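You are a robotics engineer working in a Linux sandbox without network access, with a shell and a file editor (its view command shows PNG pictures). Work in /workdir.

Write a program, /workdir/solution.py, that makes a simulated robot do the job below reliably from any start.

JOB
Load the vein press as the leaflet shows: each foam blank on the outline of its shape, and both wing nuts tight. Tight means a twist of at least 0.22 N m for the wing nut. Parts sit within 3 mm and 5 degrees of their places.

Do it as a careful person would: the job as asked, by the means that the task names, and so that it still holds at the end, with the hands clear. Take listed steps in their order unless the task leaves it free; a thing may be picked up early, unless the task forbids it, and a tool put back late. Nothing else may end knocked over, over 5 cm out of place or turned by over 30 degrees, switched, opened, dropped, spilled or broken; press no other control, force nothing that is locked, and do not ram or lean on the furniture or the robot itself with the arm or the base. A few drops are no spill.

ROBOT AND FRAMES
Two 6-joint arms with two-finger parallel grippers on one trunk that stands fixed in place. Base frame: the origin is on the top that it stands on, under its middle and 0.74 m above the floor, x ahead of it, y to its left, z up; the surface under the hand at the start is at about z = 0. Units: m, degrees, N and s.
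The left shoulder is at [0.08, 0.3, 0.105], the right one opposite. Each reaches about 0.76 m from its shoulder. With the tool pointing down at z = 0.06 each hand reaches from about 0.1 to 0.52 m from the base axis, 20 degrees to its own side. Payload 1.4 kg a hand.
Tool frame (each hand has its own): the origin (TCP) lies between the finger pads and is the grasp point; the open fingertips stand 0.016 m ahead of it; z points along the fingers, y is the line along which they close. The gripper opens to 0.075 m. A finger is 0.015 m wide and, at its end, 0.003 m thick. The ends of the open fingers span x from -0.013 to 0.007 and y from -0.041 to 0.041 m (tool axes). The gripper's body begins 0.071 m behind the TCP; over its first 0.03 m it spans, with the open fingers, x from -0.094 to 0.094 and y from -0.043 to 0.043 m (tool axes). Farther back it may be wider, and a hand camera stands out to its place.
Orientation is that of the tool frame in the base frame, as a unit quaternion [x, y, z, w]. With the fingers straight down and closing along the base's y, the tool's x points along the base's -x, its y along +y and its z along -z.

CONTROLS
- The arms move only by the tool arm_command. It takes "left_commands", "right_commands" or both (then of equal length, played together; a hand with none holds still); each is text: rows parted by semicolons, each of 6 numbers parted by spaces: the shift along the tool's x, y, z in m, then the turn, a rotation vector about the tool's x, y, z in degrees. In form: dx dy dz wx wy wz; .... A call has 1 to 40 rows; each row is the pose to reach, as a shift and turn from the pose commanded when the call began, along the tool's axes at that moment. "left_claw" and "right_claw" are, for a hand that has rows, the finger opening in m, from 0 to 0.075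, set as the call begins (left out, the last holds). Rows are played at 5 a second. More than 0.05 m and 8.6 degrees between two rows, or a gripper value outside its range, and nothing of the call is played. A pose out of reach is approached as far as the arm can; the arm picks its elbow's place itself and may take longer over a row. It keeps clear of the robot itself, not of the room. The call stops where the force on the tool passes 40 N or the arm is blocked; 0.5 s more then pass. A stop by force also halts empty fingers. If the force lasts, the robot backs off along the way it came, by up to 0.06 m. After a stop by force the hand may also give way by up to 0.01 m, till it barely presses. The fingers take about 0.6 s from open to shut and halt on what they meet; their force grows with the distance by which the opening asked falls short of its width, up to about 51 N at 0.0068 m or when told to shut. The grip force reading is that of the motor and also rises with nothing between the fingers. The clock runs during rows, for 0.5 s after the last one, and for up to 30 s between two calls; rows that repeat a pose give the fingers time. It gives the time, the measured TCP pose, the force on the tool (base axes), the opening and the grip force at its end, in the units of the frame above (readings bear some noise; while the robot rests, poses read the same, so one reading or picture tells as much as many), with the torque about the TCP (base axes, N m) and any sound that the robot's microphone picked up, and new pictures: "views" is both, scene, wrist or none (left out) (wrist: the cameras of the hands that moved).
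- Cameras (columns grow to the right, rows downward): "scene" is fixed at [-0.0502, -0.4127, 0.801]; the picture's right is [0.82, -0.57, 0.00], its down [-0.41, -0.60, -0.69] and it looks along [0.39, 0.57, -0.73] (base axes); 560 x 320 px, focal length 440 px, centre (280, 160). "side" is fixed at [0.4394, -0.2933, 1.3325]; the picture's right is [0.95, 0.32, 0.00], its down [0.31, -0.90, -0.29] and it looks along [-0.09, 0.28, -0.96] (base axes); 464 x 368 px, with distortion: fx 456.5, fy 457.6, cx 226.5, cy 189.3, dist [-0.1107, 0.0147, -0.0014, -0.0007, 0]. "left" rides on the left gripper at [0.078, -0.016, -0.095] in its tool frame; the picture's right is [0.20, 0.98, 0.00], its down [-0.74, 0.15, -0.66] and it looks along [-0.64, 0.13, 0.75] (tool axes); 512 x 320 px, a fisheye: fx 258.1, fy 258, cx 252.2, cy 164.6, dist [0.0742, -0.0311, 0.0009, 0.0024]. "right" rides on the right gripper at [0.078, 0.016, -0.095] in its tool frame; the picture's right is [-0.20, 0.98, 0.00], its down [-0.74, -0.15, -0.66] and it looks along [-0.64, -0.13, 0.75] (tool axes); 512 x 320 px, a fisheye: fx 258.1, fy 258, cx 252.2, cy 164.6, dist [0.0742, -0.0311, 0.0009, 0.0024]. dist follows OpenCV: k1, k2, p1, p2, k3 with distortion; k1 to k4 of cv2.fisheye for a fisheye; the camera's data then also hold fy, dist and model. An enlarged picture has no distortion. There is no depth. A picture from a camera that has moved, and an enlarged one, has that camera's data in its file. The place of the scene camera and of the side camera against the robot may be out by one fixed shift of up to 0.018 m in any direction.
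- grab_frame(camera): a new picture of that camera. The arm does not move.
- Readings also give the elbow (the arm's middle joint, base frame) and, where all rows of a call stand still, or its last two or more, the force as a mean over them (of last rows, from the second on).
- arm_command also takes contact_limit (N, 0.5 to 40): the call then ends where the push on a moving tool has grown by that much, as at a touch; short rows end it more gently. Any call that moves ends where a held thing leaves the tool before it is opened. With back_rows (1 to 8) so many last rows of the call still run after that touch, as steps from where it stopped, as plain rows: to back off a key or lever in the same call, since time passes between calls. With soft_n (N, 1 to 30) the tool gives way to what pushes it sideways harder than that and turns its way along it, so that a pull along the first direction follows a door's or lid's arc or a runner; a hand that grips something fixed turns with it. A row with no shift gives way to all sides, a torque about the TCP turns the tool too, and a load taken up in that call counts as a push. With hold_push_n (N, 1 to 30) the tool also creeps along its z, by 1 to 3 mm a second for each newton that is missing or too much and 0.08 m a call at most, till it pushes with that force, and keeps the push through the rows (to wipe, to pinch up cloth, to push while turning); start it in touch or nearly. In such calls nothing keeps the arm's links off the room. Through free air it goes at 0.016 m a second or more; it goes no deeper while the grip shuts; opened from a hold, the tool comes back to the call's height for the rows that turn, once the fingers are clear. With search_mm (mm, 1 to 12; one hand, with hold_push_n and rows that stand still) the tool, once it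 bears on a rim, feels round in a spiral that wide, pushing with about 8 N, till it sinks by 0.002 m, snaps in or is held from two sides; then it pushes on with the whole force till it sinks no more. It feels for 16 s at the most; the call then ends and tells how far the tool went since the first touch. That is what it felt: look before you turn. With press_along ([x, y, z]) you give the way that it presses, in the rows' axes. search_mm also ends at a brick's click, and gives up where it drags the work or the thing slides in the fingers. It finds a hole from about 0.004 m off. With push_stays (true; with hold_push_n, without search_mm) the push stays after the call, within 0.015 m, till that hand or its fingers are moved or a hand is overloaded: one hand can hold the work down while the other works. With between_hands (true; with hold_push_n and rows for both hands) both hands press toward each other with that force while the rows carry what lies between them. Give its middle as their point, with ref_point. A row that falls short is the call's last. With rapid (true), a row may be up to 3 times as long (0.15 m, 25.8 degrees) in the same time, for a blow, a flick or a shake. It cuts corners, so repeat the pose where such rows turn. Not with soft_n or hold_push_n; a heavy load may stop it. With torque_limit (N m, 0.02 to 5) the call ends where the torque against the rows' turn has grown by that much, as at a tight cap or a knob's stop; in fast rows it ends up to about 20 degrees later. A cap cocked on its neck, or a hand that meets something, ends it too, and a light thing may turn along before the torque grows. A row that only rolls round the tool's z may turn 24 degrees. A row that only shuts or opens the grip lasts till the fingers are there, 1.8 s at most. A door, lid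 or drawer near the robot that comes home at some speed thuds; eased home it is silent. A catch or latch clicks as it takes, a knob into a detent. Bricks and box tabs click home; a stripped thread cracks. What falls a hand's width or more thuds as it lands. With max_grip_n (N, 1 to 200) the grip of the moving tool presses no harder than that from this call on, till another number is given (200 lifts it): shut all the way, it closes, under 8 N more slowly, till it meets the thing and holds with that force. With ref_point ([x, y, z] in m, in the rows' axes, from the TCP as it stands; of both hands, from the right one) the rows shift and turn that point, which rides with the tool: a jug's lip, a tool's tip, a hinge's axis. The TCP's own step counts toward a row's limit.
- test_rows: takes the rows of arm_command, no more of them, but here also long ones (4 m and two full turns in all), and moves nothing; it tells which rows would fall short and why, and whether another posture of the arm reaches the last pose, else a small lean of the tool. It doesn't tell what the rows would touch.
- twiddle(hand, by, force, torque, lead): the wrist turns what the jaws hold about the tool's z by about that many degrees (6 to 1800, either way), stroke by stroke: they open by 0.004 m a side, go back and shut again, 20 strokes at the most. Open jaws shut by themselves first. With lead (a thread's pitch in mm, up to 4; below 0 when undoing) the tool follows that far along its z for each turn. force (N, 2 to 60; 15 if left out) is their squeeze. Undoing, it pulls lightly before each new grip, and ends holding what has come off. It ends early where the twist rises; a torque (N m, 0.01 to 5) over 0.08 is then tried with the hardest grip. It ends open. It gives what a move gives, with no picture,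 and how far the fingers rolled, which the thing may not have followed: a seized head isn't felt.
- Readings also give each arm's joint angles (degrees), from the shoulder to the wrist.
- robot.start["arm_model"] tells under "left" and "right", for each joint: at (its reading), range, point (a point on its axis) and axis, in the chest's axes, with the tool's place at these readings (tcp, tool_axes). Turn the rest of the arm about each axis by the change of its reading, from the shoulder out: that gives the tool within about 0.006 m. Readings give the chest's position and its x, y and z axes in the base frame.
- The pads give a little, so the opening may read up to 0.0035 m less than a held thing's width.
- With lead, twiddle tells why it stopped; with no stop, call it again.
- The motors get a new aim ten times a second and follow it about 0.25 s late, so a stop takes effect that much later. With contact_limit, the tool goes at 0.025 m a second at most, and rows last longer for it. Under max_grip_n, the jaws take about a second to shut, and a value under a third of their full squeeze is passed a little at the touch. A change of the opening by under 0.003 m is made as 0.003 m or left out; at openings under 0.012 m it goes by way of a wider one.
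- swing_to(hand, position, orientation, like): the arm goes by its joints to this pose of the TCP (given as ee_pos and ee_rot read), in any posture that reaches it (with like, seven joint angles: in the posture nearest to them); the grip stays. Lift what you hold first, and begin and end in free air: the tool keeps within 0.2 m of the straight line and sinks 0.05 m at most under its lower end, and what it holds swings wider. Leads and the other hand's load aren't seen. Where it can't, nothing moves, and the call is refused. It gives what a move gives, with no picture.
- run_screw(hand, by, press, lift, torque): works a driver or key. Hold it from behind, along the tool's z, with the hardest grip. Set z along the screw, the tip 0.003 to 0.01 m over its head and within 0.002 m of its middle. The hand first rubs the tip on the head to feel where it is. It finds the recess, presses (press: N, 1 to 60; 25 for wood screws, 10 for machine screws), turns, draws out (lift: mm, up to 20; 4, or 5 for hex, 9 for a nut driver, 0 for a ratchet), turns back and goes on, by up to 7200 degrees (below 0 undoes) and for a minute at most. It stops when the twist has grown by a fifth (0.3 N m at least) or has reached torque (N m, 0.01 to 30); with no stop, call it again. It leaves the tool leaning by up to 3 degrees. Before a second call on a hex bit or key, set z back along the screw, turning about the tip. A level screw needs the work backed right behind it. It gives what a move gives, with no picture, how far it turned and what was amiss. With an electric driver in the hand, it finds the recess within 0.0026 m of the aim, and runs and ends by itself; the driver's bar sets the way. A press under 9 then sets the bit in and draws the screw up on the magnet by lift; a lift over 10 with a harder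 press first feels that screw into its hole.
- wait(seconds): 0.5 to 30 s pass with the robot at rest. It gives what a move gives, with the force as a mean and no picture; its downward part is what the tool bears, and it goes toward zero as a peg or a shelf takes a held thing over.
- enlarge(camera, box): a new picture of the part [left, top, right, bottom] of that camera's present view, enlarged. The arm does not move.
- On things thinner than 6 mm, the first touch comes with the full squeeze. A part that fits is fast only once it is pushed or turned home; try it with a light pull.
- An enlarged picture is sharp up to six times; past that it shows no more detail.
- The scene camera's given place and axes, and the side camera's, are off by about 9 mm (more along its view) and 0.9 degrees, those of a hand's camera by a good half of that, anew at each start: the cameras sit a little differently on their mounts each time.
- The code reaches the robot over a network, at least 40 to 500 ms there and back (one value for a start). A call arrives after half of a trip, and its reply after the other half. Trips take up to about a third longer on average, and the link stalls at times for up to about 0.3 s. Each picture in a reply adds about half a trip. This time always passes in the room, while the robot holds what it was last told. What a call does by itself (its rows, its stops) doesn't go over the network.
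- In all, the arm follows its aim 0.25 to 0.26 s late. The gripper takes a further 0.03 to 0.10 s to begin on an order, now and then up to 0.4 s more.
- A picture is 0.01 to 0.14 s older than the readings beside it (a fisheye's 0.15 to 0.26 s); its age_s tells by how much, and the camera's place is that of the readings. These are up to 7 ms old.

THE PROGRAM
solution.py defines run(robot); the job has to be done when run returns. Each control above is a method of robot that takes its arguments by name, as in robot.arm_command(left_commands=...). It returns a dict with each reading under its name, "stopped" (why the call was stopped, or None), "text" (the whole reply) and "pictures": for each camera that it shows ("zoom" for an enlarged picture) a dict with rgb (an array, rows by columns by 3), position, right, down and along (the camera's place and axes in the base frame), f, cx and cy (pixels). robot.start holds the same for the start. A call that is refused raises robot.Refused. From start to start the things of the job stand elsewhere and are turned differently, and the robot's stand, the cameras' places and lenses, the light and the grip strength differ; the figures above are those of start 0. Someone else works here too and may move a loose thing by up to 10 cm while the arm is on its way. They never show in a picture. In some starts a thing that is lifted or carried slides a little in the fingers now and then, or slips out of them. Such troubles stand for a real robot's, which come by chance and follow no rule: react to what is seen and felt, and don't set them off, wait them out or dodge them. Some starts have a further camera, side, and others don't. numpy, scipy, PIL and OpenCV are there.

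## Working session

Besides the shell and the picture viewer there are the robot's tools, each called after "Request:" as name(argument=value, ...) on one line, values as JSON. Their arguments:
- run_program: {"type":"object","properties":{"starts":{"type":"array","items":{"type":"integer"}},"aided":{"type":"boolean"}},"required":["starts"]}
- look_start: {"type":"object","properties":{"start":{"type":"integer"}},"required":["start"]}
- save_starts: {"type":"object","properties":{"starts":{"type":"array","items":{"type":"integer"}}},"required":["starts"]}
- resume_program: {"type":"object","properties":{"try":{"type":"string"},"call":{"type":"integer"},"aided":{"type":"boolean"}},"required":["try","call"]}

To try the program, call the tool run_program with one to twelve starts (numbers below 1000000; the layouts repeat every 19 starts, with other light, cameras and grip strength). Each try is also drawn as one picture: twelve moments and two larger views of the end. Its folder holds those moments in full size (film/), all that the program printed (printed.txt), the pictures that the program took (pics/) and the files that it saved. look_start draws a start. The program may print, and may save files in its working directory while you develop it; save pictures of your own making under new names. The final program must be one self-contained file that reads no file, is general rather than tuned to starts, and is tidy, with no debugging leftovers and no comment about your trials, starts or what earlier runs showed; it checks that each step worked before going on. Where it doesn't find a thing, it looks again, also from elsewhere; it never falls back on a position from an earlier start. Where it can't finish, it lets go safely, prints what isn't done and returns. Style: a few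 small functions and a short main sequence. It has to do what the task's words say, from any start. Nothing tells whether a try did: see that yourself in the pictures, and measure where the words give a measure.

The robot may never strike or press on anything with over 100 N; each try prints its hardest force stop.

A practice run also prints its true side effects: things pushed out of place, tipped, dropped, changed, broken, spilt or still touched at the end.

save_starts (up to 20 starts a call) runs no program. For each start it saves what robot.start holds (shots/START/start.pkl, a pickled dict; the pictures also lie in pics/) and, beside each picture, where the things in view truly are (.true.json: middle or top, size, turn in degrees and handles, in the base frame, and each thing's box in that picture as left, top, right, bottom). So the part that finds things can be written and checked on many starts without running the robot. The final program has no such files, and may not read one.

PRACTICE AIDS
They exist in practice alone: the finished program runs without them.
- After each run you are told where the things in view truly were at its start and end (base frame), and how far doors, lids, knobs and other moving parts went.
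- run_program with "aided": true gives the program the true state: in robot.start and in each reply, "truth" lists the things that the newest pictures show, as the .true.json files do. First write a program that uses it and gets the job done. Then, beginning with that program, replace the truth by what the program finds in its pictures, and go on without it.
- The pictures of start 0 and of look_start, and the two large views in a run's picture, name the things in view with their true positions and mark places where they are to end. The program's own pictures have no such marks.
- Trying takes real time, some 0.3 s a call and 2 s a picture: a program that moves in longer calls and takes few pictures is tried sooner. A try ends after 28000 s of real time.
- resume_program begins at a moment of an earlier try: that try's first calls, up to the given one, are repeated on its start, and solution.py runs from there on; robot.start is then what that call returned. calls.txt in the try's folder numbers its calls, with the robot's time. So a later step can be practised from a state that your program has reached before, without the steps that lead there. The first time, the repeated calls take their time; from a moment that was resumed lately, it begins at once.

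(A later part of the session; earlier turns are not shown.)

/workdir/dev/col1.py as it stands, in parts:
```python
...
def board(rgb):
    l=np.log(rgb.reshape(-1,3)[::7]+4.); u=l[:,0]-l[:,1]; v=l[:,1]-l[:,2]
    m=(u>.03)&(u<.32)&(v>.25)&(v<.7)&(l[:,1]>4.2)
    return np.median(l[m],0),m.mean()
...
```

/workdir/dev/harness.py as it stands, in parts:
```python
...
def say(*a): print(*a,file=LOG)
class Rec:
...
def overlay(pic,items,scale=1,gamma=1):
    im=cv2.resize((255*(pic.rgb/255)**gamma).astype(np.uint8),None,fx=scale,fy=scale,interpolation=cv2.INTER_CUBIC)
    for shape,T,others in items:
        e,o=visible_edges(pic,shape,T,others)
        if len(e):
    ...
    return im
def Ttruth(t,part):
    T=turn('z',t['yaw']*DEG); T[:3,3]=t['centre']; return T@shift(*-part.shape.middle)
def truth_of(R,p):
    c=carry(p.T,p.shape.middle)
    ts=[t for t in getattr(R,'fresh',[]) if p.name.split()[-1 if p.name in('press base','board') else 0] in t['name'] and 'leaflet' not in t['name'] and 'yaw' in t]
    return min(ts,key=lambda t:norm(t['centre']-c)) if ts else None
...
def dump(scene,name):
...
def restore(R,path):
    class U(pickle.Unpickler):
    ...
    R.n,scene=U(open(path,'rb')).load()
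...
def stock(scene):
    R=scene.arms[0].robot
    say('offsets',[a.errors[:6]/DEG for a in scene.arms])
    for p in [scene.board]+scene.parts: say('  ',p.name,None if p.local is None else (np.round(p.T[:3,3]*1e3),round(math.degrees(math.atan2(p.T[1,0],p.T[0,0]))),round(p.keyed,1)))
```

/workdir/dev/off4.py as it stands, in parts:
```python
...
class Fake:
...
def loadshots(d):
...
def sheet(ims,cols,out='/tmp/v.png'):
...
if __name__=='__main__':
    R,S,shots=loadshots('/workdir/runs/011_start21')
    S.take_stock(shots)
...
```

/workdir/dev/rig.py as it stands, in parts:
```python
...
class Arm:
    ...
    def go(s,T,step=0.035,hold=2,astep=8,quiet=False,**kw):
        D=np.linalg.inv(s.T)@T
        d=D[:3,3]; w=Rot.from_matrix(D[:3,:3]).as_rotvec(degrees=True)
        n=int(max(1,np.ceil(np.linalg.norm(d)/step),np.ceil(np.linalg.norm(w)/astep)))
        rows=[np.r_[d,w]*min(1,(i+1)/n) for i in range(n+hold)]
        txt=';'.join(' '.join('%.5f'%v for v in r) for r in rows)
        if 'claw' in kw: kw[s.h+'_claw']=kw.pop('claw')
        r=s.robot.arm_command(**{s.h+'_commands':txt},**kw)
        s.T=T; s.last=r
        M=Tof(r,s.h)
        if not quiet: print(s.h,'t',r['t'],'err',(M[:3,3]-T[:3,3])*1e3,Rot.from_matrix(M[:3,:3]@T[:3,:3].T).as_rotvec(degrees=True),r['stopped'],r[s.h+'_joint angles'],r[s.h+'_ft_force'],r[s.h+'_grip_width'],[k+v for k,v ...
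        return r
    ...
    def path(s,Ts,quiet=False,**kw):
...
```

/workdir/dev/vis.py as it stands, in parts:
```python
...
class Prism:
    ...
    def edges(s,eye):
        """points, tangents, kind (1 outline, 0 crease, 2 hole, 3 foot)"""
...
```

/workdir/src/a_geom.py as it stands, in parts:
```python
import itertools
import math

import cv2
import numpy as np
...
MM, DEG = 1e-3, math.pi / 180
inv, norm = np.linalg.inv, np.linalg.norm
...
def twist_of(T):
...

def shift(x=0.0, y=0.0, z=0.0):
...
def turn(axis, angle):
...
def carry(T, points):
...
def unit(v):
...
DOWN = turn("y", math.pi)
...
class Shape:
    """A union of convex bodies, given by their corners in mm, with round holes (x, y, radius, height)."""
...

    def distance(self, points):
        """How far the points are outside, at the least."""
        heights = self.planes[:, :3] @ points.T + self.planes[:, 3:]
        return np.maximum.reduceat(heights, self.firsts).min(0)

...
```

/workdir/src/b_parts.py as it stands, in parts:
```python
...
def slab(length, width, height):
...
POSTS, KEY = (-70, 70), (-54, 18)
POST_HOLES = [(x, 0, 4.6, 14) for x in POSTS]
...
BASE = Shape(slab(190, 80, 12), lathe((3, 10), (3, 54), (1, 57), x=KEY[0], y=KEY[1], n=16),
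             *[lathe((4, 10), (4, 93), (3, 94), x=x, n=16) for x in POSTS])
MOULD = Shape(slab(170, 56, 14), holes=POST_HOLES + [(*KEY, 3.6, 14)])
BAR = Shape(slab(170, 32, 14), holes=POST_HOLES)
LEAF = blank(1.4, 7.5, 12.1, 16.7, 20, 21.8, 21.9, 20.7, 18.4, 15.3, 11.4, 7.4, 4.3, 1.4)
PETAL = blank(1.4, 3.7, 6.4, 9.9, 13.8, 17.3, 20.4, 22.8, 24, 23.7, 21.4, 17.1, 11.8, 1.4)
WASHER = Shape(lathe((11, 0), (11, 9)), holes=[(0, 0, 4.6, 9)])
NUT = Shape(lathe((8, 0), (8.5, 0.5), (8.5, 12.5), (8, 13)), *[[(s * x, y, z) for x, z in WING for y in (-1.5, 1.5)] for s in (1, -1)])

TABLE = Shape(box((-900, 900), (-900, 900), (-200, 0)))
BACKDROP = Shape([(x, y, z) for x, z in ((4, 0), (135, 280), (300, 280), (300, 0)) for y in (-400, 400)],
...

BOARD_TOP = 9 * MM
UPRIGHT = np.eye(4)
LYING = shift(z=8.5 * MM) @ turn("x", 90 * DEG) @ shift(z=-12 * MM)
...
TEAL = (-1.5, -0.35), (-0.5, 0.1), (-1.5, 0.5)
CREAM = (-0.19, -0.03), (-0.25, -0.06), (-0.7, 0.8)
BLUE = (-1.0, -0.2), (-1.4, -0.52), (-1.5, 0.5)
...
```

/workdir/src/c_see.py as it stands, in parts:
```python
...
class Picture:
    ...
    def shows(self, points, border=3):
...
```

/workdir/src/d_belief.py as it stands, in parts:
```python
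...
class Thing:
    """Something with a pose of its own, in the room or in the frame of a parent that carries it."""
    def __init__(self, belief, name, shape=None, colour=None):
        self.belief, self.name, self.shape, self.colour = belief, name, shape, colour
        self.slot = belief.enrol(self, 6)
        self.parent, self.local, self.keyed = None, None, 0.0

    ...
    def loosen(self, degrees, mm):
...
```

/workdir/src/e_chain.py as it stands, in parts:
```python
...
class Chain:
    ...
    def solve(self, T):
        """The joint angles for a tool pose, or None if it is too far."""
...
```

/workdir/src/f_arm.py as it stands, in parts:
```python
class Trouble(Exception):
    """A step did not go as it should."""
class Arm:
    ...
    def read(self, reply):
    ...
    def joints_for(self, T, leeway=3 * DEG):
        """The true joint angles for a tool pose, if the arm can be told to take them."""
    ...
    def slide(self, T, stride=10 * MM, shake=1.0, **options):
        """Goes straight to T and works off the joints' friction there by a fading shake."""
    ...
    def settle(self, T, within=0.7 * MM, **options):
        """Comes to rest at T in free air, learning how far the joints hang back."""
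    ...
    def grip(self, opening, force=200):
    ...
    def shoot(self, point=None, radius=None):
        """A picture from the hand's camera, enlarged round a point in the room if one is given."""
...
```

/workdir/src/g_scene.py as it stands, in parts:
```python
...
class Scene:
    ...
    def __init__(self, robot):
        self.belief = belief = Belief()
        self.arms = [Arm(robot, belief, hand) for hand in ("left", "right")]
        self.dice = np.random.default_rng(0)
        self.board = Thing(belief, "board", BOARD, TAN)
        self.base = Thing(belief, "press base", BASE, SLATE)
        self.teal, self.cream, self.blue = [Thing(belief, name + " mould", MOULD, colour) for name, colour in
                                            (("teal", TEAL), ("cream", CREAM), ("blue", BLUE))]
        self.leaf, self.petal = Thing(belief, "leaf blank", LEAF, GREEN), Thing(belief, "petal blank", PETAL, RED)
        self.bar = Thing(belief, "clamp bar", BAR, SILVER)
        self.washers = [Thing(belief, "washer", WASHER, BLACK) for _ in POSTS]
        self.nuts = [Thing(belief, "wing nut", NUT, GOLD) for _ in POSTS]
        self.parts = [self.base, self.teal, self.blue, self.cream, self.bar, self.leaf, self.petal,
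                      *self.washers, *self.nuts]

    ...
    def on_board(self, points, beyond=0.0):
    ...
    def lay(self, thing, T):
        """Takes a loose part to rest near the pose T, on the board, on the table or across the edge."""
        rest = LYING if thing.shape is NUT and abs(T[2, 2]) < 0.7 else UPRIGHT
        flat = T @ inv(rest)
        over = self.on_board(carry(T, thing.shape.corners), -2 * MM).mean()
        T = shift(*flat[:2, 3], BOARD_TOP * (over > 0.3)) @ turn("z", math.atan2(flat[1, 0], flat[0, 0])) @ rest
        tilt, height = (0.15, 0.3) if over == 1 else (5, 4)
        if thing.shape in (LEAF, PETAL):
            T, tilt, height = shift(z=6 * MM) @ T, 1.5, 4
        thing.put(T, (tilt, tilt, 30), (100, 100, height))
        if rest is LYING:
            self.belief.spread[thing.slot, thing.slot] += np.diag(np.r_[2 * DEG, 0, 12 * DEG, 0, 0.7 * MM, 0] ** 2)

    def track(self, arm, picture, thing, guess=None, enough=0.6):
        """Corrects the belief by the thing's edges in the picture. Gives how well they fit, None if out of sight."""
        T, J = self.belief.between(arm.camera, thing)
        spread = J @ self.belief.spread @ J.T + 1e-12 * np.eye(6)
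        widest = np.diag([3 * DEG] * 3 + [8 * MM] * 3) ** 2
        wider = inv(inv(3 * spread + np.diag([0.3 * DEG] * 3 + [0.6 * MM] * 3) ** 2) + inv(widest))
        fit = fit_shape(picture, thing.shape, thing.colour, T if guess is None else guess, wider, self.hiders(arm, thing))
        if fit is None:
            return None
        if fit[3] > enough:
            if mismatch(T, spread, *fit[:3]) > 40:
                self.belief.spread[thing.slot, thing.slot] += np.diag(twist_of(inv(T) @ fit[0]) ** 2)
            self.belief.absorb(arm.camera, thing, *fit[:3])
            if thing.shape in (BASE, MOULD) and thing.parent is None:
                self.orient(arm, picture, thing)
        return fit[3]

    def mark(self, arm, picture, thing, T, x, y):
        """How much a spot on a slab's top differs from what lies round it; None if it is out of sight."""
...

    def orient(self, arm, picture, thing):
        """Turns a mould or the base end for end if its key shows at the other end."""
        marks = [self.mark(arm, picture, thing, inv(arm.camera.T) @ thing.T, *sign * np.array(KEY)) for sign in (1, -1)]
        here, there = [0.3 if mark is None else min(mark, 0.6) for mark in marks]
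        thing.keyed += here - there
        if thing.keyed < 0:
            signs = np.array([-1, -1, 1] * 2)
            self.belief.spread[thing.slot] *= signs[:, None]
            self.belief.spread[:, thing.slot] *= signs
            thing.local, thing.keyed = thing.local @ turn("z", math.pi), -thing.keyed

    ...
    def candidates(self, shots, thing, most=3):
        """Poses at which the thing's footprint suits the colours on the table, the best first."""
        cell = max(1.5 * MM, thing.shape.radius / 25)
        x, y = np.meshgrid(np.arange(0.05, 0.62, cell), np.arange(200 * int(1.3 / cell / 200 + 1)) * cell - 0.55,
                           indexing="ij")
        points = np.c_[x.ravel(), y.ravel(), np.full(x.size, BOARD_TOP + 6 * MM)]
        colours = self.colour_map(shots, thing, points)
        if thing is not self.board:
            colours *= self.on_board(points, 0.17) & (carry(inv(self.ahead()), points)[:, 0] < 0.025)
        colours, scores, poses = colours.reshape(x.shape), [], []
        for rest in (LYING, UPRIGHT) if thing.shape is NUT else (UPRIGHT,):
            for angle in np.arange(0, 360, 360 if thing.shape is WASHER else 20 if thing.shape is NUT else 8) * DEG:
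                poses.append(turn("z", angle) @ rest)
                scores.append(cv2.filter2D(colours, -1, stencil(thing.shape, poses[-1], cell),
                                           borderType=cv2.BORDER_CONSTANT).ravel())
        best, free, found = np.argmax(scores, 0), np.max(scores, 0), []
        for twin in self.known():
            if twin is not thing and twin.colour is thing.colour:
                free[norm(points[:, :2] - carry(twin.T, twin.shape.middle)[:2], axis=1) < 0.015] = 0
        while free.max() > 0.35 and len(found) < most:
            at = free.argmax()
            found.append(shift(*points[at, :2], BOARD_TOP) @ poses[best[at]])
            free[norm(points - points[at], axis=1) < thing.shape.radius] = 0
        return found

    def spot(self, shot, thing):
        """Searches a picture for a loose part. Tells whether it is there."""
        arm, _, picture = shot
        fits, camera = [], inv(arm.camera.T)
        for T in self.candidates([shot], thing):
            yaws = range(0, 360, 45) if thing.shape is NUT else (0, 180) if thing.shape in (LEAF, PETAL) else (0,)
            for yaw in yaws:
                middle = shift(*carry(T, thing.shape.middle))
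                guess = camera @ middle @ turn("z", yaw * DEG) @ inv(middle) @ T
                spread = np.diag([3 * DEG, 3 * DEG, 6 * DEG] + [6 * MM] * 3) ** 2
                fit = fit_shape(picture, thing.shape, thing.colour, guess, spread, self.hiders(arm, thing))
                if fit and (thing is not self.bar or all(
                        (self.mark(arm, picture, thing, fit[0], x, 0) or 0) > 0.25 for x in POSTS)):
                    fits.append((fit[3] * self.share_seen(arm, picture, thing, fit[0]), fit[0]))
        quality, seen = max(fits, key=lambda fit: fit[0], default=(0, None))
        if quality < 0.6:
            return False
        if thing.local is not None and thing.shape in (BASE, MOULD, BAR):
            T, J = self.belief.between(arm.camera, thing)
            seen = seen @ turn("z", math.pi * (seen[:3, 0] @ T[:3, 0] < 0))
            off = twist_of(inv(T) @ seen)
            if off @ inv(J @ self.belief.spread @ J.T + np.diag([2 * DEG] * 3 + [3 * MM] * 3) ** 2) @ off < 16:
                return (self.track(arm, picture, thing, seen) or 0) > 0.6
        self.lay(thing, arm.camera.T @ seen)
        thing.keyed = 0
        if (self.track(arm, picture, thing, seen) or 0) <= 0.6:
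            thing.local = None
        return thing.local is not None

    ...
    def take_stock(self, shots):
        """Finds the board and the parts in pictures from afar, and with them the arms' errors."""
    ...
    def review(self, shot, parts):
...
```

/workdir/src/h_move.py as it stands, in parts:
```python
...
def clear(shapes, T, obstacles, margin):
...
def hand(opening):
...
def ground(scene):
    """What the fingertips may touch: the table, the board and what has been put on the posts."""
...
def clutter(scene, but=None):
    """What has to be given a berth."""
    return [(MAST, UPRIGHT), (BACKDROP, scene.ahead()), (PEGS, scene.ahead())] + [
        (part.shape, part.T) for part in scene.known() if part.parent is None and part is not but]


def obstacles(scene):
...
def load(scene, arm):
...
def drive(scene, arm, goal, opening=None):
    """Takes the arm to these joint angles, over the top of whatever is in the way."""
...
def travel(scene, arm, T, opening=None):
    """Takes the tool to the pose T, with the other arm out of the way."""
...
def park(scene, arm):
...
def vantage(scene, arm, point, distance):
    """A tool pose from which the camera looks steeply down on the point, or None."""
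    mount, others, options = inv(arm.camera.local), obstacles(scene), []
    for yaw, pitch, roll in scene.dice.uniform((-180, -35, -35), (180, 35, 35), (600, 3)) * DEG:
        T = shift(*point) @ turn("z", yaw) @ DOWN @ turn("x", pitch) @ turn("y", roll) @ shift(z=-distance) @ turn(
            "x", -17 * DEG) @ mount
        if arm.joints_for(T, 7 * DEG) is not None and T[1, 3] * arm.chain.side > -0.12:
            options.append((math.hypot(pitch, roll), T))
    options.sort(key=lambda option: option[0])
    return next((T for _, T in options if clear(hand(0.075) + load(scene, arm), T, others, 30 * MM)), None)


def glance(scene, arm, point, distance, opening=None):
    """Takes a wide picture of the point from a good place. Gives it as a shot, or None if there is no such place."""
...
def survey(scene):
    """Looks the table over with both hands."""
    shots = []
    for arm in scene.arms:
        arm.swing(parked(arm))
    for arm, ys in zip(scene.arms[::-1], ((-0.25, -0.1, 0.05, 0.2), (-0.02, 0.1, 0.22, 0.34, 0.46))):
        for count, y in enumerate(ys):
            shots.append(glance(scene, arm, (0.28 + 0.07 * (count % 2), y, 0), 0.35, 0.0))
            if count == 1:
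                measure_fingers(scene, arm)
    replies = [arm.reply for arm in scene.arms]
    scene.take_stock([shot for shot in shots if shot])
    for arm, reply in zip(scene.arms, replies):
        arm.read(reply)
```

```bash
cd /workdir; python3 - <<'E'
s=open('src/a_geom.py').read()
s=s.replace("import itertools\nimport math\n","import itertools\nimport math\nfrom collections import namedtuple\n")
s=s.replace('''    def distance(self, points):''','''    def top_only(self):
        """The same shape, to be matched by its top face alone."""
        top = self.edges[self.edges[:, 0, 2] > self.corners[:, 2].max() - 1e-6]
        sides = top[:, 2:, 2] < 0.5
        top[:, 2:][sides] = top[:, 2:][sides] * 0.01 - [0, 0, 1]
        self.edges = top
        return self

    def distance(self, points):''')
open('src/a_geom.py','w').write(s)
s=open('src/b_parts.py').read()
s=s.replace('''MOULD = Shape(slab(170, 56, 14), holes=POST_HOLES + [(*KEY, 3.6, 14)])
BAR = Shape(slab(170, 32, 14), holes=POST_HOLES)
''','''MOULD = Shape(slab(170, 56, 14), holes=POST_HOLES + [(*KEY, 3.6, 14)])
PALE_MOULD = Shape(slab(170, 56, 14), holes=POST_HOLES + [(*KEY, 3.6, 14)]).top_only()
BAR = Shape(slab(170, 32, 14), holes=POST_HOLES).top_only()
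''')
s=s.replace('''TABLE = Shape''','''SLABS, KEYED, BLANKS = (MOULD, PALE_MOULD, BAR), (BASE, MOULD, PALE_MOULD), (LEAF, PETAL)

TABLE = Shape''').replace("\n\nSLABS,","\nSLABS,")
s=s.replace("BOARD_TOP = 9 * MM","BOARD_TOP, POST_TOP, HOVER = 9 * MM, 94 * MM, 45 * MM")
open('src/b_parts.py','w').write(s)
s=open('src/g_scene.py').read()
s=s.replace('''        self.teal, self.cream, self.blue = [Thing(belief, name + " mould", MOULD, colour) for name, colour in
                                            (("teal", TEAL), ("cream", CREAM), ("blue", BLUE))]
''','''        self.teal, self.blue = Thing(belief, "teal mould", MOULD, TEAL), Thing(belief, "blue mould", MOULD, BLUE)
        self.cream = Thing(belief, "cream mould", PALE_MOULD, CREAM)
''')
s=s.replace("thing.shape in (LEAF, PETAL)","thing.shape in BLANKS").replace("thing.shape in (BASE, MOULD, BAR)","thing.shape in (BASE, *SLABS)").replace("thing.shape in (BASE, MOULD)","thing.shape in KEYED")
s=s.replace('''                if fit and (thing is not self.bar or all(
                        (self.mark(arm, picture, thing, fit[0], x, 0) or 0) > 0.25 for x in POSTS)):
''','''                if fit and self.holes(arm, picture, thing, fit[0]) > 0:
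''')
s=s.replace('''        if fit[3] > enough:
''','''        if self.holes(arm, picture, thing, fit[0]) < 0:
            return 0.0
        if fit[3] > enough:
''')
s=s.replace('''    def orient(self''','''    def holes(self, arm, picture, thing, T):
        """For a loose slab at T from the camera: how many of its post holes show, or -1 if one is missing."""
        if thing.shape not in SLABS or thing.parent is self.base:
            return 1
        marks = [mark for mark in (self.mark(arm, picture, thing, T, x, 0) for x in POSTS) if mark is not None]
        return len(marks) if min(marks, default=1) > 0.15 else -1

    def orient(self''')
s=s.replace("np.full(x.size, BOARD_TOP + 6 * MM)]","np.full(x.size, BOARD_TOP + (13 if thing.shape in SLABS else 6) * MM)]")
s=s.replace("        if thing is not self.board:\n            colours *= self.on_board(points, 0.17) & (carry(inv(self.ahead()), points)[:, 0] < 0.025)","        if thing is not self.board:\n            colours *= self.on_board(points, 0.17) & (carry(inv(self.ahead()), points)[:, 0] < 0.015)")
open('src/g_scene.py','w').write(s)
s=open('src/h_move.py').read()
s=s.replace("scene.dice.uniform((-180, -35, -35), (180, 35, 35), (600, 3)) * DEG","scene.dice.uniform((-180, -35, -35), (180, 35, 35), (1000, 3)) * DEG")
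s=s.replace('''        T = shift(*point) @ turn("z", yaw) @ DOWN @ turn("x", pitch) @ turn("y", roll) @ shift(z=-distance) @ turn(
            "x", -17 * DEG) @ mount
''','''        sight = shift(*point) @ turn("z", yaw) @ DOWN @ turn("x", pitch) @ turn("y", roll)
        T = sight @ shift(z=-distance * scene.dice.uniform(0.9, 1.1)) @ turn("x", -19 * DEG) @ mount
''')
s=s.replace("options.append((math.hypot(pitch, roll), T))","options.append((math.hypot(pitch, roll) + scene.dice.uniform(0, 15 * DEG), T))")
s=s.replace("((-0.25, -0.1, 0.05, 0.2), (-0.02, 0.1, 0.22, 0.34, 0.46))","((-0.25, -0.13, -0.01, 0.11), (0.0, 0.11, 0.22, 0.33, 0.44))")
s=s.replace("(0.28 + 0.07 * (count % 2), y, 0)","(0.29 + 0.08 * (count % 2), y, 0)")
s+='''

def find(scene, part, near=None):
    """Looks for a part from one place after another, beginning where it was last seen."""
    places = carry(scene.ahead(), [(x, y, 0) for x in (-0.07, -0.3) for y in (0, 0.15, -0.15, 0.3, -0.3)])
    for point in ([] if near is None else [near, near]) + 2 * list(places):
        if part.local is not None:
            return
        arms = scene.arms if point[1] > -0.03 else scene.arms[::-1]
        shot = next(filter(None, (glance(scene, arm, point, 0.32, 0.0) for arm in arms if not load(scene, arm))), None)
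        if shot:
            scene.review(shot, [other for other in scene.parts if other is part or other.local is None])
    if part.local is None:
        raise Trouble("the %s is not to be found" % part.name)


def look(scene, arm, thing, wide=True):
    """Measures the thing anew from where the hand is. Tells whether it was there."""
    fits = [scene.track(arm, arm.shoot(), thing)] if wide else []
    long = thing.shape.radius > 0.08
    for x in POSTS if long else (0,):
        point = carry(thing.T, [x * MM, 0, (70 * MM if thing is scene.base else thing.shape.middle[2])])
        if arm.wide.shows(carry(inv(arm.camera.T), [point]), -40)[0]:
            fits.append(scene.track(arm, arm.shoot(point, 0.045 if long else thing.shape.radius + 8 * MM), thing))
    fits = [fit for fit in fits if fit is not None]
    return bool(fits) and min(fits) > 0.3 and max(fits) > 0.6
'''
open('src/h_move.py','w').write(s)
E
cat > src/i_hold.py <<'E'


# ---------------------------------------------------------------- how to take a part, and where to

Hold = namedtuple("Hold", "cost arm tool width rest")
Goal = namedtuple("Goal", "anchor local")

PAD = np.array([1.5, 0, 12]) * MM
SLAB_GRIP = (0, 15, -15, 30, -30), 8, (0, 180), (0, -10, 10, -20, 20, -30, -40)
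GRIPS = {  # the width, where along the part, how high, and the hand's turns and leans
    MOULD: (56, *SLAB_GRIP), PALE_MOULD: (56, *SLAB_GRIP), BAR: (32, *SLAB_GRIP),
    LEAF: (44, (-8,), 2.5, (0, 180), (0, -10, 10, -20)),
    PETAL: (48, (14,), 2.5, (0, 180), (0, -10, 10, -20)),
    WASHER: (22, (0,), 6.5, range(0, 360, 20), (0, -15, 15, -30)),
    NUT: (17, (0,), 8.5, (0, 180), (0, -15, 15, -30))}


def pinch(lean):
    """The tool with its pads on the origin, leaning by that many degrees, the camera's side up."""
    return DOWN @ turn("y", lean * DEG) @ shift(*-PAD)


def opening_for(width):
    return min(width + 16 * MM, 0.075)


def by_cost(holds):
    return sorted(holds, key=lambda hold: hold.cost - 0.2 * hold.arm.chain.side)


def upright_holds(scene, part):
    width, xs, height, yaws, leans = GRIPS[part.shape]
    return by_cost(Hold(abs(lean) / 10 + abs(x) / 15, arm, shift(x * MM, 0, height * MM) @ turn("z", yaw * DEG) @ pinch(lean),
                        width * MM, UPRIGHT) for arm, x, yaw, lean in itertools.product(scene.arms, xs, yaws, leans))


def wing_holds(scene, righting):
    """Holds on the wing tips of a lying nut: slanting ones that can stand it up, or steep ones that carry it."""
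    holds = []
    for yaw, roll, lean, depth in itertools.product((90, -90), (0, 8, -8, 16, -16), (
            (48, 54, 60, -60, -66, -72) if righting else (60, 75, 90, -75, -90)), range(-2, 5)):
        tool = shift(z=19 * MM) @ turn("z", (yaw + roll) * DEG) @ shift(x=-math.copysign(depth * MM, lean)) @ pinch(lean)
        x, _, z = carry(inv(tool), [(side * 21.5 * MM, 0, 19 * MM) for side in (1, -1)]).T / MM
        within = np.min([16 - z, 7 - x, 0.74 * (x + 4) + 0.67 * (16 - z), z])
        tilt = lean - np.clip(lean, -46, 32)
        rest = pinch(lean - tilt) @ inv(tool) if righting else LYING @ turn("z", math.pi * (tool[1, 2] > 0))
        rest = shift(*-rest[:2, 3], -carry(rest, NUT.corners)[:, 2].min()) @ rest
        cost = max(0, 4 - within) + abs(roll) / 16 + (abs(tilt) if righting else 90 - abs(lean)) / 10
        holds += [Hold(cost, arm, tool, 43 * MM, rest) for arm in scene.arms if within > 0.4]
    return by_cost(holds)


def headroom(scene, goal):
    """How far above its place the part has to start: over the posts, or a little way up."""
    if goal.anchor is scene.board:
        return HOVER
    return POST_TOP - (inv(scene.base.T) @ goal.anchor.T @ goal.local)[2, 3] + 20 * MM


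def can(scene, part, T, hold, rise=HOVER):
    """Whether the hand can have the part at T in this hold, and above it."""
    tool, shapes = T @ hold.tool, hand(opening_for(hold.width))
    if any(hold.arm.joints_for(shift(z=z) @ tool, 4 * DEG) is None for z in (0, rise)):
        return False
    below, around = [(shape, at) for shape, at in ground(scene) if shape is not part.shape or norm(at - part.T) > 0], clutter(scene, part)
    return (clear(shapes[:2] + hand(hold.width)[:2], tool, below, -0.7 * MM) and clear(shapes[:2], tool, around, 2.5 * MM)
            and clear(shapes[2:], tool, below + around + [(part.shape, T)], 6 * MM))


def can_end(scene, part, goal, hold):
    return can(scene, part, goal.anchor.T @ goal.local, hold, headroom(scene, goal))


def free_places(scene, part):
    """Bare places on the board, the roomiest and nearest to the robot's middle first."""
    ahead, others, places = scene.ahead(), clutter(scene, part) + ground(scene)[2:], []
    for x, y in itertools.product(np.arange(-0.27, -0.03, 0.02), np.arange(-0.29, 0.3, 0.02)):
        point = carry(ahead, [(x, y, BOARD_TOP + 4 * MM)])
        room = min(shape.distance(carry(inv(T), point))[0] for shape, T in others)
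        if room > 0.03:
            places.append((norm(point[0, :2] - [0.26, 0]) - 2 * min(room, 0.06), point[0]))
    for _, point in sorted(places, key=lambda place: place[0]):
        for yaw in range(0, 360, 30):
            T = shift(*point[:2], BOARD_TOP) @ turn("z", yaw * DEG)
            if scene.on_board(carry(T, part.shape.corners), -8 * MM).all() and clear([(part.shape, UPRIGHT)], T, others, 12 * MM):
                yield T


def relay(scene, part, firsts, lasts, rest):
    """One of the first holds, and a bare place to go to with it where the part, at rest, allows one of the last."""
    for place in free_places(scene, part) if firsts and lasts else ():
        first = next((hold for hold in firsts[:12] if can(scene, part, place @ hold.rest, hold)), None)
        if first and any(can(scene, part, settled(place @ first.rest, rest), hold) for hold in lasts[:60]):
            return first, Goal(scene.board, inv(scene.board.T) @ place @ first.rest)
    return None


def settled(T, rest):
    """The pose T of a part on the board once it has come to rest."""
    return T if rest is LYING else shift(*T[:2, 3], BOARD_TOP) @ turn("z", math.atan2(T[1, 0], T[0, 0]))


def plan(scene, part, goals):
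    """A hold on the part and where to take it: to one of the goals, or to a place where it can be taken better."""
    here = lambda holds: [hold for hold in holds if can(scene, part, part.T, hold)]
    holds = upright_holds(scene, part)
    lasts = [hold for hold in holds if any(can_end(scene, part, goal, hold) for goal in goals)]
    if part.T[2, 2] < 0.7:
        righting = wing_holds(scene, True)
        firsts = here(righting)
        way = (relay(scene, part, firsts, lasts, UPRIGHT) or relay(scene, part, firsts, holds, UPRIGHT) or
               relay(scene, part, here(wing_holds(scene, False)), righting, LYING))
    else:
        way = next(((hold, goal) for hold in here(lasts) for goal in goals if can_end(scene, part, goal, hold)),
                   None) or relay(scene, part, here(holds), lasts, UPRIGHT)
    if way is None:
        raise Trouble("no way to take the " + part.name)
    return way
E
cat > src/j_job.py <<'E'


# ---------------------------------------------------------------- taking and placing

def lose(part, why):
    part.last, part.local, part.parent = carry(part.T, part.shape.middle), None, None
    raise Trouble("the %s %s" % (part.name, why))


def check_held(scene, part, wide=True):
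    """Measures how the part sits in the fingers."""
    arm = part.parent
    if arm.opening < 8 * MM:
        lose(part, "is not in the hand")
    part.loosen(1.5, 1.5)
    if not look(scene, arm, part, wide):
        raise Trouble("the %s has slipped" % part.name)


def pick(scene, part, hold):
    arm = hold.arm
    above = lambda rise: shift(z=rise) @ part.T @ hold.tool
    travel(scene, arm, above(HOVER), opening_for(hold.width))
    if not look(scene, arm, part):
        lose(part, "is not where it was")
    if not can(scene, part, part.T, hold):
        raise Trouble("the %s needs another hold" % part.name)
    arm.settle(above(20 * MM), 3 * MM)
    if not look(scene, arm, part, False):
        lose(part, "is not where it was")
    arm.settle(above(0), 1 * MM, shake=0.8)
    arm.grip(0.0, 4 if part.shape in BLANKS else 200)
    say("gripped", arm.opening, arm.reply[arm.hand + "_grasp_force"], twist_of(inv(above(0)) @ arm.T) / UNITS)
    part.put(part.T, 2, 2, arm)
    arm.slide(shift(z=HOVER) @ arm.T, shake=0)
    check_held(scene, part)


def let_go(scene, part, goal, rise):
    arm = part.parent
    arm.grip(opening_for(arm.opening))
    if goal.anchor is scene.board:
        scene.lay(part, part.T)
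        part.put(part.T, (0.5, 0.5, 5), (4, 4, 0.5))
    else:
        part.put(goal.anchor.T @ goal.local, 0.5, (0.5, 0.5, 0.7), scene.base)
    arm.slide(shift(z=rise) @ arm.T, 15 * MM, shake=0)


def put(scene, part, goal):
    arm, rise = part.parent, headroom(scene, goal)
    above = lambda height: shift(z=height) @ goal.anchor.T @ goal.local @ inv(part.local)
    threaded = goal.anchor is scene.base
    aside = np.eye(4)
    if threaded and part.shape in SLABS:
        aside = shift(*scene.base.T[:3, 1] * math.copysign(0.045, -scene.base.T[0, 1]))
    travel(scene, arm, aside @ above(rise))
    arm.settle(aside @ above(rise), 3 * MM)
    if goal.anchor is not scene.board:
        goal.anchor.loosen((0, 0, 0.3), (0.5, 0.5, 0))
        if not look(scene, arm, goal.anchor):
            raise Trouble("the %s is not where it was" % goal.anchor.name)
    check_held(scene, part, False)
    arm.settle(above(rise - 12 * MM if threaded else 8 * MM), 0.5 * MM)
    report(scene, part, goal)
    heights = np.arange(rise - 28 * MM, 0, -14 * MM) if threaded else []
    for height in [*heights, -1 * MM]:
        arm.slide(above(height), shake=0.7)
        behind = arm.T[2, 3] - above(height)[2, 3]
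        say("down", height * 1e3, twist_of(inv(above(height)) @ arm.T) / UNITS, arm.reply[arm.hand + "_ft_force"])
        if behind > 4 * MM:
            arm.slide(above(rise), shake=0)
            raise Trouble("the %s does not go down" % part.name)
    report(scene, part, goal)
    let_go(scene, part, goal, rise)


def bring(scene, part, goals):
    """Gets the part to one of the goals, taking it anew as often as that needs."""
    goal = None
    for _ in range(8):
        try:
            if part.local is None:
                find(scene, part, part.last)
            if part.parent not in scene.arms:
                hold, goal = plan(scene, part, goals)
                say("plan", part.name, hold.arm.hand, hold.cost, twist_of(hold.tool) / UNITS, goal.anchor.name)
                pick(scene, part, hold)
            put(scene, part, goal)
            if goal.anchor is not scene.board:
                return
        except Trouble as trouble:
            say("TROUBLE", trouble)
    raise Trouble("the %s could not be placed" % part.name)


def on_posts(scene, height, x=0, yaws=(0,)):
    return [Goal(scene.base, shift(x * MM, 0, height * MM) @ turn("z", yaw * DEG)) for yaw in yaws]
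E
python3 - <<'E'
s=open('/workdir/src/d_belief.py').read()
s=s.replace("self.parent, self.local, self.keyed = None, None, 0.0","self.parent, self.local, self.last, self.keyed = None, None, None, 0.0")
open('/workdir/src/d_belief.py','w').write(s)
s=open('/workdir/dev/harness.py').read()
a=s.index('def truth_of'); b=s.index('_track=')
s=s[:a]+'''UNITS=np.r_[[DEG]*3,[MM]*3]
FRAME=[np.eye(4)]
def truth_of(R,p):
    c=carry(inv(FRAME[0])@p.T,p.shape.middle)
    ts=[t for t in getattr(R,'fresh',[]) if p.name.split()[-1 if p.name in('press base','board') else 0] in t['name'] and 'leaflet' not in t['name'] and 'yaw' in t]
    return min(ts,key=lambda t:norm(t['centre']-c)) if ts else None
def err(R,p):
    t=truth_of(R,p)
    if t is None: return None
    if p.shape is BASE and abs((math.degrees(math.atan2(p.T[1,0],p.T[0,0]))-t['yaw']+180)%360-180)<10: FRAME[0]=p.T@inv(Ttruth(t,p))
    T=inv(FRAME[0])@p.T
    d=(carry(T,p.shape.middle)-t['centre'])*1e3
    m=360 if p.shape in KEYED+BLANKS else 180
    return np.r_[d,(math.degrees(math.atan2(T[1,0],T[0,0]))-t['yaw']+m/2)%m-m/2]
def report(scene,part,goal):
    """true place of the held part against the base, and the believed one"""
    R=scene.arms[0].robot; arm=part.parent
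    if not hasattr(R,'fresh'): return
    R.grab_frame(camera=arm.hand)
    tb,tp=truth_of(R,scene.base),truth_of(R,part)
    rel=inv(scene.base.T)@part.T
    bel=np.r_[carry(rel,part.shape.middle)*1e3,math.degrees(math.atan2(rel[1,0],rel[0,0])),math.degrees(math.acos(min(1,rel[2,2])))]
    tr=None if not(tb and tp) else np.r_[carry(inv(Ttruth(tb,scene.base)),tp['centre'])*1e3,(tp['yaw']-tb['yaw']+180)%360-180,tp['tilt']]
    say('   #%d REPORT'%R.n,part.name,'believed',bel,'true',tr)
'''+s[b:]
s=s.replace("round(p.keyed,1)))","round(float(p.keyed),1),err(R,p)))")
open('/workdir/dev/harness.py','w').write(s)
E
cd dev; cat > off6.py <<'E'
from off4 import *
import harness
harness.LOG=sys.stdout
R,S,shots=loadshots('/workdir/runs/011_start21')
S.take_stock(shots); err(R,S.base); stock(S)
for p,g in ((S.teal,on_posts(S,12)),(S.cream,on_posts(S,29)),(S.blue,on_posts(S,46)),(S.bar,on_posts(S,60,0,(0,180))),(S.leaf,on_posts(S,28)),(S.washers[0],on_posts(S,74,70,range(0,360,20))),(S.nuts[0],on_posts(S,94,70,range(0,360,20))),(S.nuts[1],on_posts(S,94,-70,range(0,360,20)))):
    t0=time.time()
    try:
        h,go=plan(S,p,g); print(p.name,h.arm.hand,h.cost,twist_of(h.tool)/UNITS,go.anchor.name,twist_of(go.anchor.T@go.local)/UNITS,'%.1fs'%(time.time()-t0))
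    except Exception as e: print(p.name,repr(e))
E
python3 off6.py
```

```text
offsets [array([-0. , -0.2, -0.7, -2.7, -0.1,  2.8]), array([-0.8,  1. , -1.6, -0.1,  1.7, -2.8])]
   board (array([363., 193.,   0.]), 89, 0.0, array([-1. ,  0.7, -4.5,  0. ]))
   press base (array([344., 193.,   9.]), -91, 1.7, array([0., 0., 0., 0.]))
   teal mould (array([381., 392.,   9.]), 82, 1.2, array([ 0.1,  1.5, -0.1,  0.4]))
   blue mould None
   cream mould (array([466., 408.,   9.]), -90, 1.2, array([-0.7,  1.3,  0. ,  0.1]))
   clamp bar (array([468., 192.,   9.]), 90, 0.0, array([-0.9,  0.7,  0.1,  0.2]))
   leaf blank (array([377.,  23.,  18.]), -91, 0.0, array([ 1.4,  1.5,  0.7, -0.2]))
   petal blank (array([288.,  24.,  18.]), -91, 0.0, array([-0. ,  0.9,  0.2, -0.3]))
   washer (array([463., -23.,   9.]), 0, 0.0, array([  1.2,   0. ,  -0.3, -89.1]))
   washer (array([463.,  79.,   9.]), 4, 0.0, array([  0.4,   0.9,  -0.4, -26. ]))
   wing nut (array([ 216., -126.,   14.]), 101, 0.0, array([-2.6, -2.4, -4.4, -0.3]))
   wing nut (array([ 351., -140.,    9.]), 91, 0.0, array([-0.6, -0.4,  0.6, -0.7]))
teal mould left 1.0 [-180.     0.     0.   -16.5    0.    20. ] board [  0.    0.  -90.  264.1 284.5   9. ] 0.5s
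cream mould left 1.0 [  0.  170.    0.   -0.6   0.   20.1] press base [ -0.    0.1 -90.6 344.3 193.   38.1] 0.1s
blue mould TypeError("'NoneType' object is not subscriptable")
clamp bar left 0.0 [  0.  180.    0.    1.5   0.   20. ] press base [ -0.    0.1 -90.6 344.3 193.   69.1] 0.4s
leaf blank Trouble('no way to take the leaf blank')
washer left 3.0 [  0.  150.    0.   -4.7   0.   17.6] press base [ -0.    0.1 -90.6 343.6 123.   83. ] 0.4s
wing nut right 2.600000000000002 [ 82.3  82.3 -59.8  -0.   10.9  24.1] board [ 20.4  20.4  88.3 241.  -35.3  12.5] 0.2s
wing nut Trouble('no way to take the wing nut')
```

```bash
cd /workdir; python3 - <<'E'
s=open('src/i_hold.py').read()
a=s.index('def wing_holds'); b=s.index('def headroom')
s=s[:a]+'''def wing_holds(scene, leans):
    """Holds on the wing tips of a lying nut, each with the pose, as upright as may be, in which it can set it down."""
    holds = []
    for yaw, roll, lean, depth in itertools.product((90, -90), (0, 8, -8), leans, (0, 1, 2)):
        tool = shift(z=19 * MM) @ turn("z", (yaw + roll) * DEG) @ shift(x=-math.copysign(depth * MM, lean)) @ pinch(lean)
        tilt = lean - np.clip(lean, -46, 32)
        rest = pinch(lean - tilt) @ inv(tool)
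        rest = shift(*-rest[:2, 3], -carry(rest, NUT.corners)[:, 2].min()) @ rest
        holds += [Hold(abs(roll) / 4 + abs(tilt) / 6 + abs(depth - 1), arm, tool, 43 * MM, rest) for arm in scene.arms]
    return by_cost(holds)


def carrying_holds(scene):
    """Holds that move a lying nut and leave it level: on both ends of its hub, or from above on its wing tips."""
    ends = [Hold(abs(lean) / 15, arm, shift(z=9 * MM) @ turn("x", face * DEG) @ turn("z", yaw * DEG) @ shift(x=-1.8 * MM)
                 @ pinch(lean), 18 * MM, None) for arm, face, yaw, lean in
            itertools.product(scene.arms, (90, -90), (0, 180), (0, 15, -15, -30))]
    return [hold._replace(rest=LYING @ turn("z", math.pi * (hold.tool[1, 2] > 0)))
            for hold in by_cost(ends) + wing_holds(scene, (90, -90, 75, -75))]


'''+s[b:]
s=s.replace("wing_holds(scene, True)","wing_holds(scene, (48, 54, 60, -60, -66, -72))").replace("wing_holds(scene, False)","carrying_holds(scene)")
open('src/i_hold.py','w').write(s)
E
cd dev; cat > why.py <<'E'
from off4 import *
import harness
def why(scene, part, T, hold, rise=HOVER):
    tool, shapes = T @ hold.tool, hand(opening_for(hold.width))
    for z in (0,rise):
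        q=hold.arm.chain.solve(shift(z=z)@tool)
        if q is None: return 'far'
        if hold.arm.joints_for(shift(z=z) @ tool, 4 * DEG) is None: return 'lim%s'%np.round(q/DEG)
    g=lambda ss,ob:min(gap(s,tool@at,*o) for s,at in ss for o in ob)*1e3
    return 'gr%.1f cl%.1f palm%.1f wrist%.1f'%(g(shapes[:2],ground(scene)),g(shapes[:2],clutter(scene,part)),g(shapes[2:3],ground(scene)+clutter(scene,part)),g(shapes[3:],ground(scene)+clutter(scene,part)))
if __name__=='__main__':
  R=Fake(None); S=restore(R,'/tmp/s21.pkl') if os.path.exists('/tmp/s21.pkl') else None
  if S is None:
    R,S,shots=loadshots('/workdir/runs/011_start21'); S.take_stock(shots); R.n=R.t=0; dump(S,'/tmp/s21')
  for p,g in ((S.teal,on_posts(S,12)[0]),(S.leaf,on_posts(S,28)[0])):
    for h in upright_holds(S,p):
        if h.arm.hand=='left' and abs(h.tool[0,3])<.025 and h.cost<3.1: print(p.name,twist_of(h.tool)/UNITS,why(S,p,p.T,h),'|',why(S,p,g.anchor.T@g.local,h,headroom(S,g)))
E
python3 why.py
```

```text
teal mould [  0.  180.    0.    1.5   0.   20. ] gr4.1 cl11.5 palm55.9 wrist34.3 | gr4.0 cl4.0 palm-12.0 wrist18.0
teal mould [-180.     0.     0.    -1.5    0.    20. ] gr4.1 cl13.2 palm23.3 wrist29.3 | gr4.0 cl4.0 palm-12.0 wrist18.0
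teal mould [  0.  170.    0.   -0.6   0.   20.1] gr3.2 cl12.3 palm45.9 wrist17.8 | gr2.9 cl2.9 palm1.6 wrist6.4
teal mould [  -0.  -170.    -0.     3.6    0.    19.6] gr3.2 cl9.7 palm35.9 wrist40.2 | lim[ 33.  16.  85.  85.  98. -57.]
teal mould [-179.3    0.    15.7    0.6   -0.    20.1] lim[ -14.   17.  106.   61.   81. -112.] | lim[ 18.   7.  92.  84. 100. 108.]
teal mould [179.3  -0.   15.7  -3.6   0.   19.6] gr3.2 cl13.6 palm7.7 wrist12.8 | gr3.1 cl3.1 palm-15.8 wrist8.5
teal mould [  0.  180.    0.   16.5   0.   20. ] gr4.1 cl9.5 palm55.9 wrist30.7 | gr4.0 cl4.0 palm-12.0 wrist18.0
teal mould [-180.     0.     0.    13.5    0.    20. ] gr4.1 cl11.8 palm38.3 wrist30.5 | gr4.0 cl4.0 palm-12.0 wrist18.0
teal mould [  0.  180.    0.  -13.5   0.   20. ] gr4.1 cl12.6 palm48.9 wrist19.4 | gr4.0 cl4.0 palm-12.0 wrist18.0
teal mould [-180.     0.     0.   -16.5    0.    20. ] gr4.1 cl14.8 palm8.5 wrist14.5 | gr4.0 cl4.0 palm-12.0 wrist18.0
teal mould [  0.  160.    0.   -2.7   0.   19.8] gr2.5 cl13.1 palm34.5 wrist-2.4 | gr2.4 cl2.4 palm16.0 wrist10.0
teal mould [  -0.  -160.    -0.     5.5    0.    18.8] gr2.5 cl7.6 palm16.1 wrist32.8 | lim[ 37.  21.  81.  89. 106. -52.]
teal mould [-177.3    0.    31.3    2.7   -0.    19.8] lim[ -19.   21.  101.   68.   72. -118.] | lim[ 24.  11.  88.  90. 108. 115.]
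teal mould [177.3  -0.   31.3  -5.5   0.   18.8] gr2.5 cl14.0 palm-2.2 wrist-7.4 | gr2.4 cl2.4 palm-15.4 wrist-0.4
teal mould [  0.  170.    0.   14.4   0.   20.1] gr3.2 cl10.6 palm46.3 wrist32.6 | gr3.1 cl3.1 palm-1.0 wrist3.9
teal mould [  -0.  -170.    -0.    18.6    0.    19.6] gr3.2 cl8.2 palm36.7 wrist38.3 | lim[ 35.  18.  82.  86.  98. -55.]
teal mould [-179.3    0.    15.7   15.6   -0.    20.1] lim[ -16.   18.  105.   61.   81. -115.] | lim[ 21.   8.  91.  85.  99. 111.]
teal mould [179.3  -0.   15.7  11.4   0.   19.6] gr3.2 cl12.2 palm21.6 wrist27.6 | gr3.1 cl3.1 palm-15.9 wrist5.9
teal mould [  0.  170.    0.  -15.6   0.   20.1] gr3.2 cl13.9 palm34.7 wrist3.0 | gr2.8 cl2.8 palm4.2 wrist12.9
teal mould [  -0.  -170.    -0.   -11.4    0.    19.6] gr3.2 cl11.3 palm33.4 wrist32.0 | lim[ 31.  14.  87.  84.  99. -60.]
teal mould [-179.3    0.    15.7  -14.4   -0.    20.1] gr3.2 cl14.4 palm18.1 wrist29.2 | lim[ 15.   6.  93.  84. 100. 105.]
teal mould [179.3  -0.   15.7 -18.6   0.   19.6] gr3.2 cl15.3 palm-5.3 wrist-2.0 | gr3.1 cl3.1 palm-15.9 wrist11.1
teal mould [  0.  150.    0.   -4.7   0.   19.1] gr1.9 cl13.8 palm31.9 wrist-15.4 | gr1.7 cl1.7 palm10.0 wrist14.5
teal mould [-173.9    0.    46.6    4.7   -0.    19.1] lim[ -23.   27.   95.   75.   65. -125.] | lim[ 29.  19. 103.  74. 116. 122.]
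teal mould [  0.  160.    0.   12.3   0.   19.8] gr2.5 cl11.4 palm38.5 wrist11.7 | gr2.4 cl2.4 palm10.8 wrist-2.2
teal mould [  -0.  -160.    -0.    20.5    0.    18.8] gr2.5 cl6.2 palm18.6 wrist32.8 | lim[ 39.  24.  78.  91. 106. -50.]
teal mould [-177.3    0.    31.3   17.7   -0.    19.8] lim[ -21.   23.   99.   69.   73. -121.] | lim[ 26.  15. 106.  68. 108. 117.]
teal mould [177.3  -0.   31.3   9.5   0.   18.8] gr2.5 cl12.5 palm10.8 wrist6.7 | gr2.4 cl2.4 palm-15.8 wrist-5.6
teal mould [  0.  160.    0.  -17.7   0.   19.8] gr2.5 cl14.7 palm40.9 wrist-15.4 | gr2.4 cl2.4 palm12.5 wrist21.7
teal mould [  -0.  -160.    -0.    -9.5    0.    18.8] gr2.5 cl8.2 palm12.7 wrist32.8 | lim[ 35.  19.  84.  88. 106. -54.]
teal mould [-177.3    0.    31.3  -12.3   -0.    19.8] lim[ -16.   19.  103.   66.   72. -116.] | lim[ 21.   9.  89.  89. 109. 112.]
teal mould [177.3  -0.   31.3 -20.5   0.   18.8] gr2.5 cl15.8 palm-12.9 wrist-17.9 | gr2.4 cl2.4 palm-15.9 wrist4.7
leaf blank [  0.  180.    0.   -6.5   0.   14.5] gr6.4 cl13.1 palm30.8 wrist8.2 | gr14.5 cl14.5 palm-1.5 wrist28.5
leaf blank [-180.     0.     0.    -9.5    0.    14.5] lim[ 35.  27.  93.  59.  91. 125.] | gr10.7 cl10.7 palm-1.5 wrist28.5
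leaf blank [  0.  170.    0.   -8.6   0.   14.6] gr5.6 cl12.7 palm38.9 wrist-3.8 | gr11.9 cl11.9 palm13.3 wrist18.0
leaf blank [  -0.  -170.    -0.    -4.4    0.    14.1] lim[ 48.  50.  47.  89.  98. -42.] | lim[ 32.  15.  87.  83.  99. -59.]
leaf blank [-179.3    0.    15.7   -7.4   -0.    14.6] lim[ 39.  32.  83.  70.  99. 129.] | lim[ 17.   6.  94.  83. 100. 106.]
leaf blank [179.3  -0.   15.7 -11.6   0.   14.1] lim[ 32.  23. 101.  49.  82. 121.] | gr10.0 cl10.0 palm-11.8 wrist20.2
leaf blank [  0.  160.    0.  -10.7   0.   14.3] gr4.8 cl12.8 palm42.8 wrist-3.6 | gr10.4 cl10.4 palm22.6 wrist16.1
leaf blank [-177.3    0.    31.3   -5.3   -0.    14.3] lim[ 43.  40.  71.  81. 106. 134.] | lim[ 22.  10.  90.  88. 108. 113.]
```

```bash
cd /workdir; tail -3 runs/011_start21/calls.txt | cut -c1-200; sed -i 's/if part.parent is None and part is not but\]/if part.parent is None and part not in (but, scene.base)]/' src/h_move.py
cat > solution.py <<'E'
import sys; sys.path.insert(0,'/workdir/dev')
from harness import *
def run(robot):
    R=Rec(robot); scene=restore(R,'/workdir/runs/011_start21/survey.pkl'); L,Rt=scene.arms
    park(scene,Rt); out=[]
    for yaw in (0,90,-90):
        travel(scene,L,shift(.3,.2,.135+.05)@turn('z',yaw*DEG-20*DEG)@DOWN@turn('y',0)@shift(),0.056) if 0 else None
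        q=np.radians([25,-5,80,75,90,yaw]); drive(scene,L,q,0.056)
        p=carry(L.T,[0,0,-.08])
        best=None
        for i in range(20000):
            d=unit(scene.dice.normal(size=3)*[.3,.3,.25]+[0,-1,0]); eye=p+d*.3
            z=-d; x=unit(np.cross(scene.dice.normal(size=3),z)); C=np.eye(4); C[:3,:3]=np.c_[x,np.cross(z,x),z]; C[:3,3]=eye
            T=C@turn('x',-19*DEG)@inv(Rt.camera.local); qq=Rt.joints_for(T,5*DEG)
            if qq is not None and clear(hand(.075),T,obstacles(scene),.03) and (best is None or abs(d[2])<best[0]): best=(abs(d[2]),qq)
        if yaw==0: drive(scene,Rt,best[1],0.075)
        Rt.shoot(); pic=Rt.shoot(p,.14)
        out.append((pic,inv(Rt.camera.T)@L.T,L.opening))
    pickle.dump(out,open('hand.pkl','wb'))
E
```

```text
23 42.2 s grab_frame
24 44.3 s arm_command
25 44.5 s grab_frame
```

Request:
resume_program(try="011_start21", call=25, aided=true)

```text
start 21: the program ran to its end; ended at 89 s after 10 calls; force stops 0; side effects: none; picture: runs/012_start21/film.png
truly, at the start (base frame, m): press base middle [0.33, 0.2, 0.056], turned -90.0 degrees; teal mould middle [0.365, 0.398, 0.016], turned 82.0 degrees; foam leaf blank middle [0.363, 0.029, 0.019], turned -90.0 degrees; cream mould middle [0.45, 0.415, 0.016], turned -90.0 degrees; foam petal blank middle [0.275, 0.03, 0.019], turned -90.0 degrees; blue mould middle [0.189, 0.428, 0.015], turned 21.0 degrees; clamp bar middle [0.455, 0.2, 0.016], turned -90.0 degrees; thick washer middle [0.45, 0.086, 0.014], turned -149.0 degrees; thick washer middle [0.45, -0.015, 0.014], turned 90.0 degrees; wing nut middle [0.219, -0.115, 0.018], turned 102.0 degrees; wing nut middle [0.353, -0.132, 0.008], turned 92.0 degrees; red plug middle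 [0.376, -0.309, 0.007], turned -90.0 degrees; red plug middle [0.376, -0.381, 0.007], turned -90.0 degrees; press work board middle [0.35, 0.2, 0.009], turned -90.0 degrees; red lead middle [0.267, -0.345, 0.003]; white plug middle [0.376, -0.458, 0.007], turned -90.0 degrees
truly, at the end (base frame, m): press base middle [0.33, 0.2, 0.056], turned -90.0 degrees; teal mould middle [0.365, 0.398, 0.016], turned 82.0 degrees; foam leaf blank middle [0.363, 0.029, 0.019], turned -90.0 degrees; cream mould middle [0.45, 0.415, 0.016], turned -90.0 degrees; foam petal blank middle [0.275, 0.03, 0.019], turned -90.0 degrees; blue mould middle [0.189, 0.428, 0.015], turned 21.0 degrees; clamp bar middle [0.455, 0.2, 0.016], turned -90.0 degrees; thick washer middle [0.45, 0.086, 0.014], turned -149.0 degrees; thick washer middle [0.45, -0.015, 0.014], turned 90.0 degrees; wing nut middle [0.219, -0.115, 0.018], turned 102.0 degrees; wing nut middle [0.353, -0.132, 0.008], turned 92.0 degrees; press work board middle [0.35, 0.2, 0.009], turned -90.0 degrees; vein press leaflet middle [0.628, 0.202, 0.133], turned -90.0 degrees
```

```bash
cd /workdir/dev; cat > hnd.py <<'E'
from off4 import *
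out=pickle.load(open('/workdir/runs/012_start21/hand.pkl','rb'))
sheet([overlay(p,[(s,T@at,[]) for s,at in hand(o)],1,.6) for p,T,o in out],3)
E
python3 hnd.py
```

```text
(no output)
```

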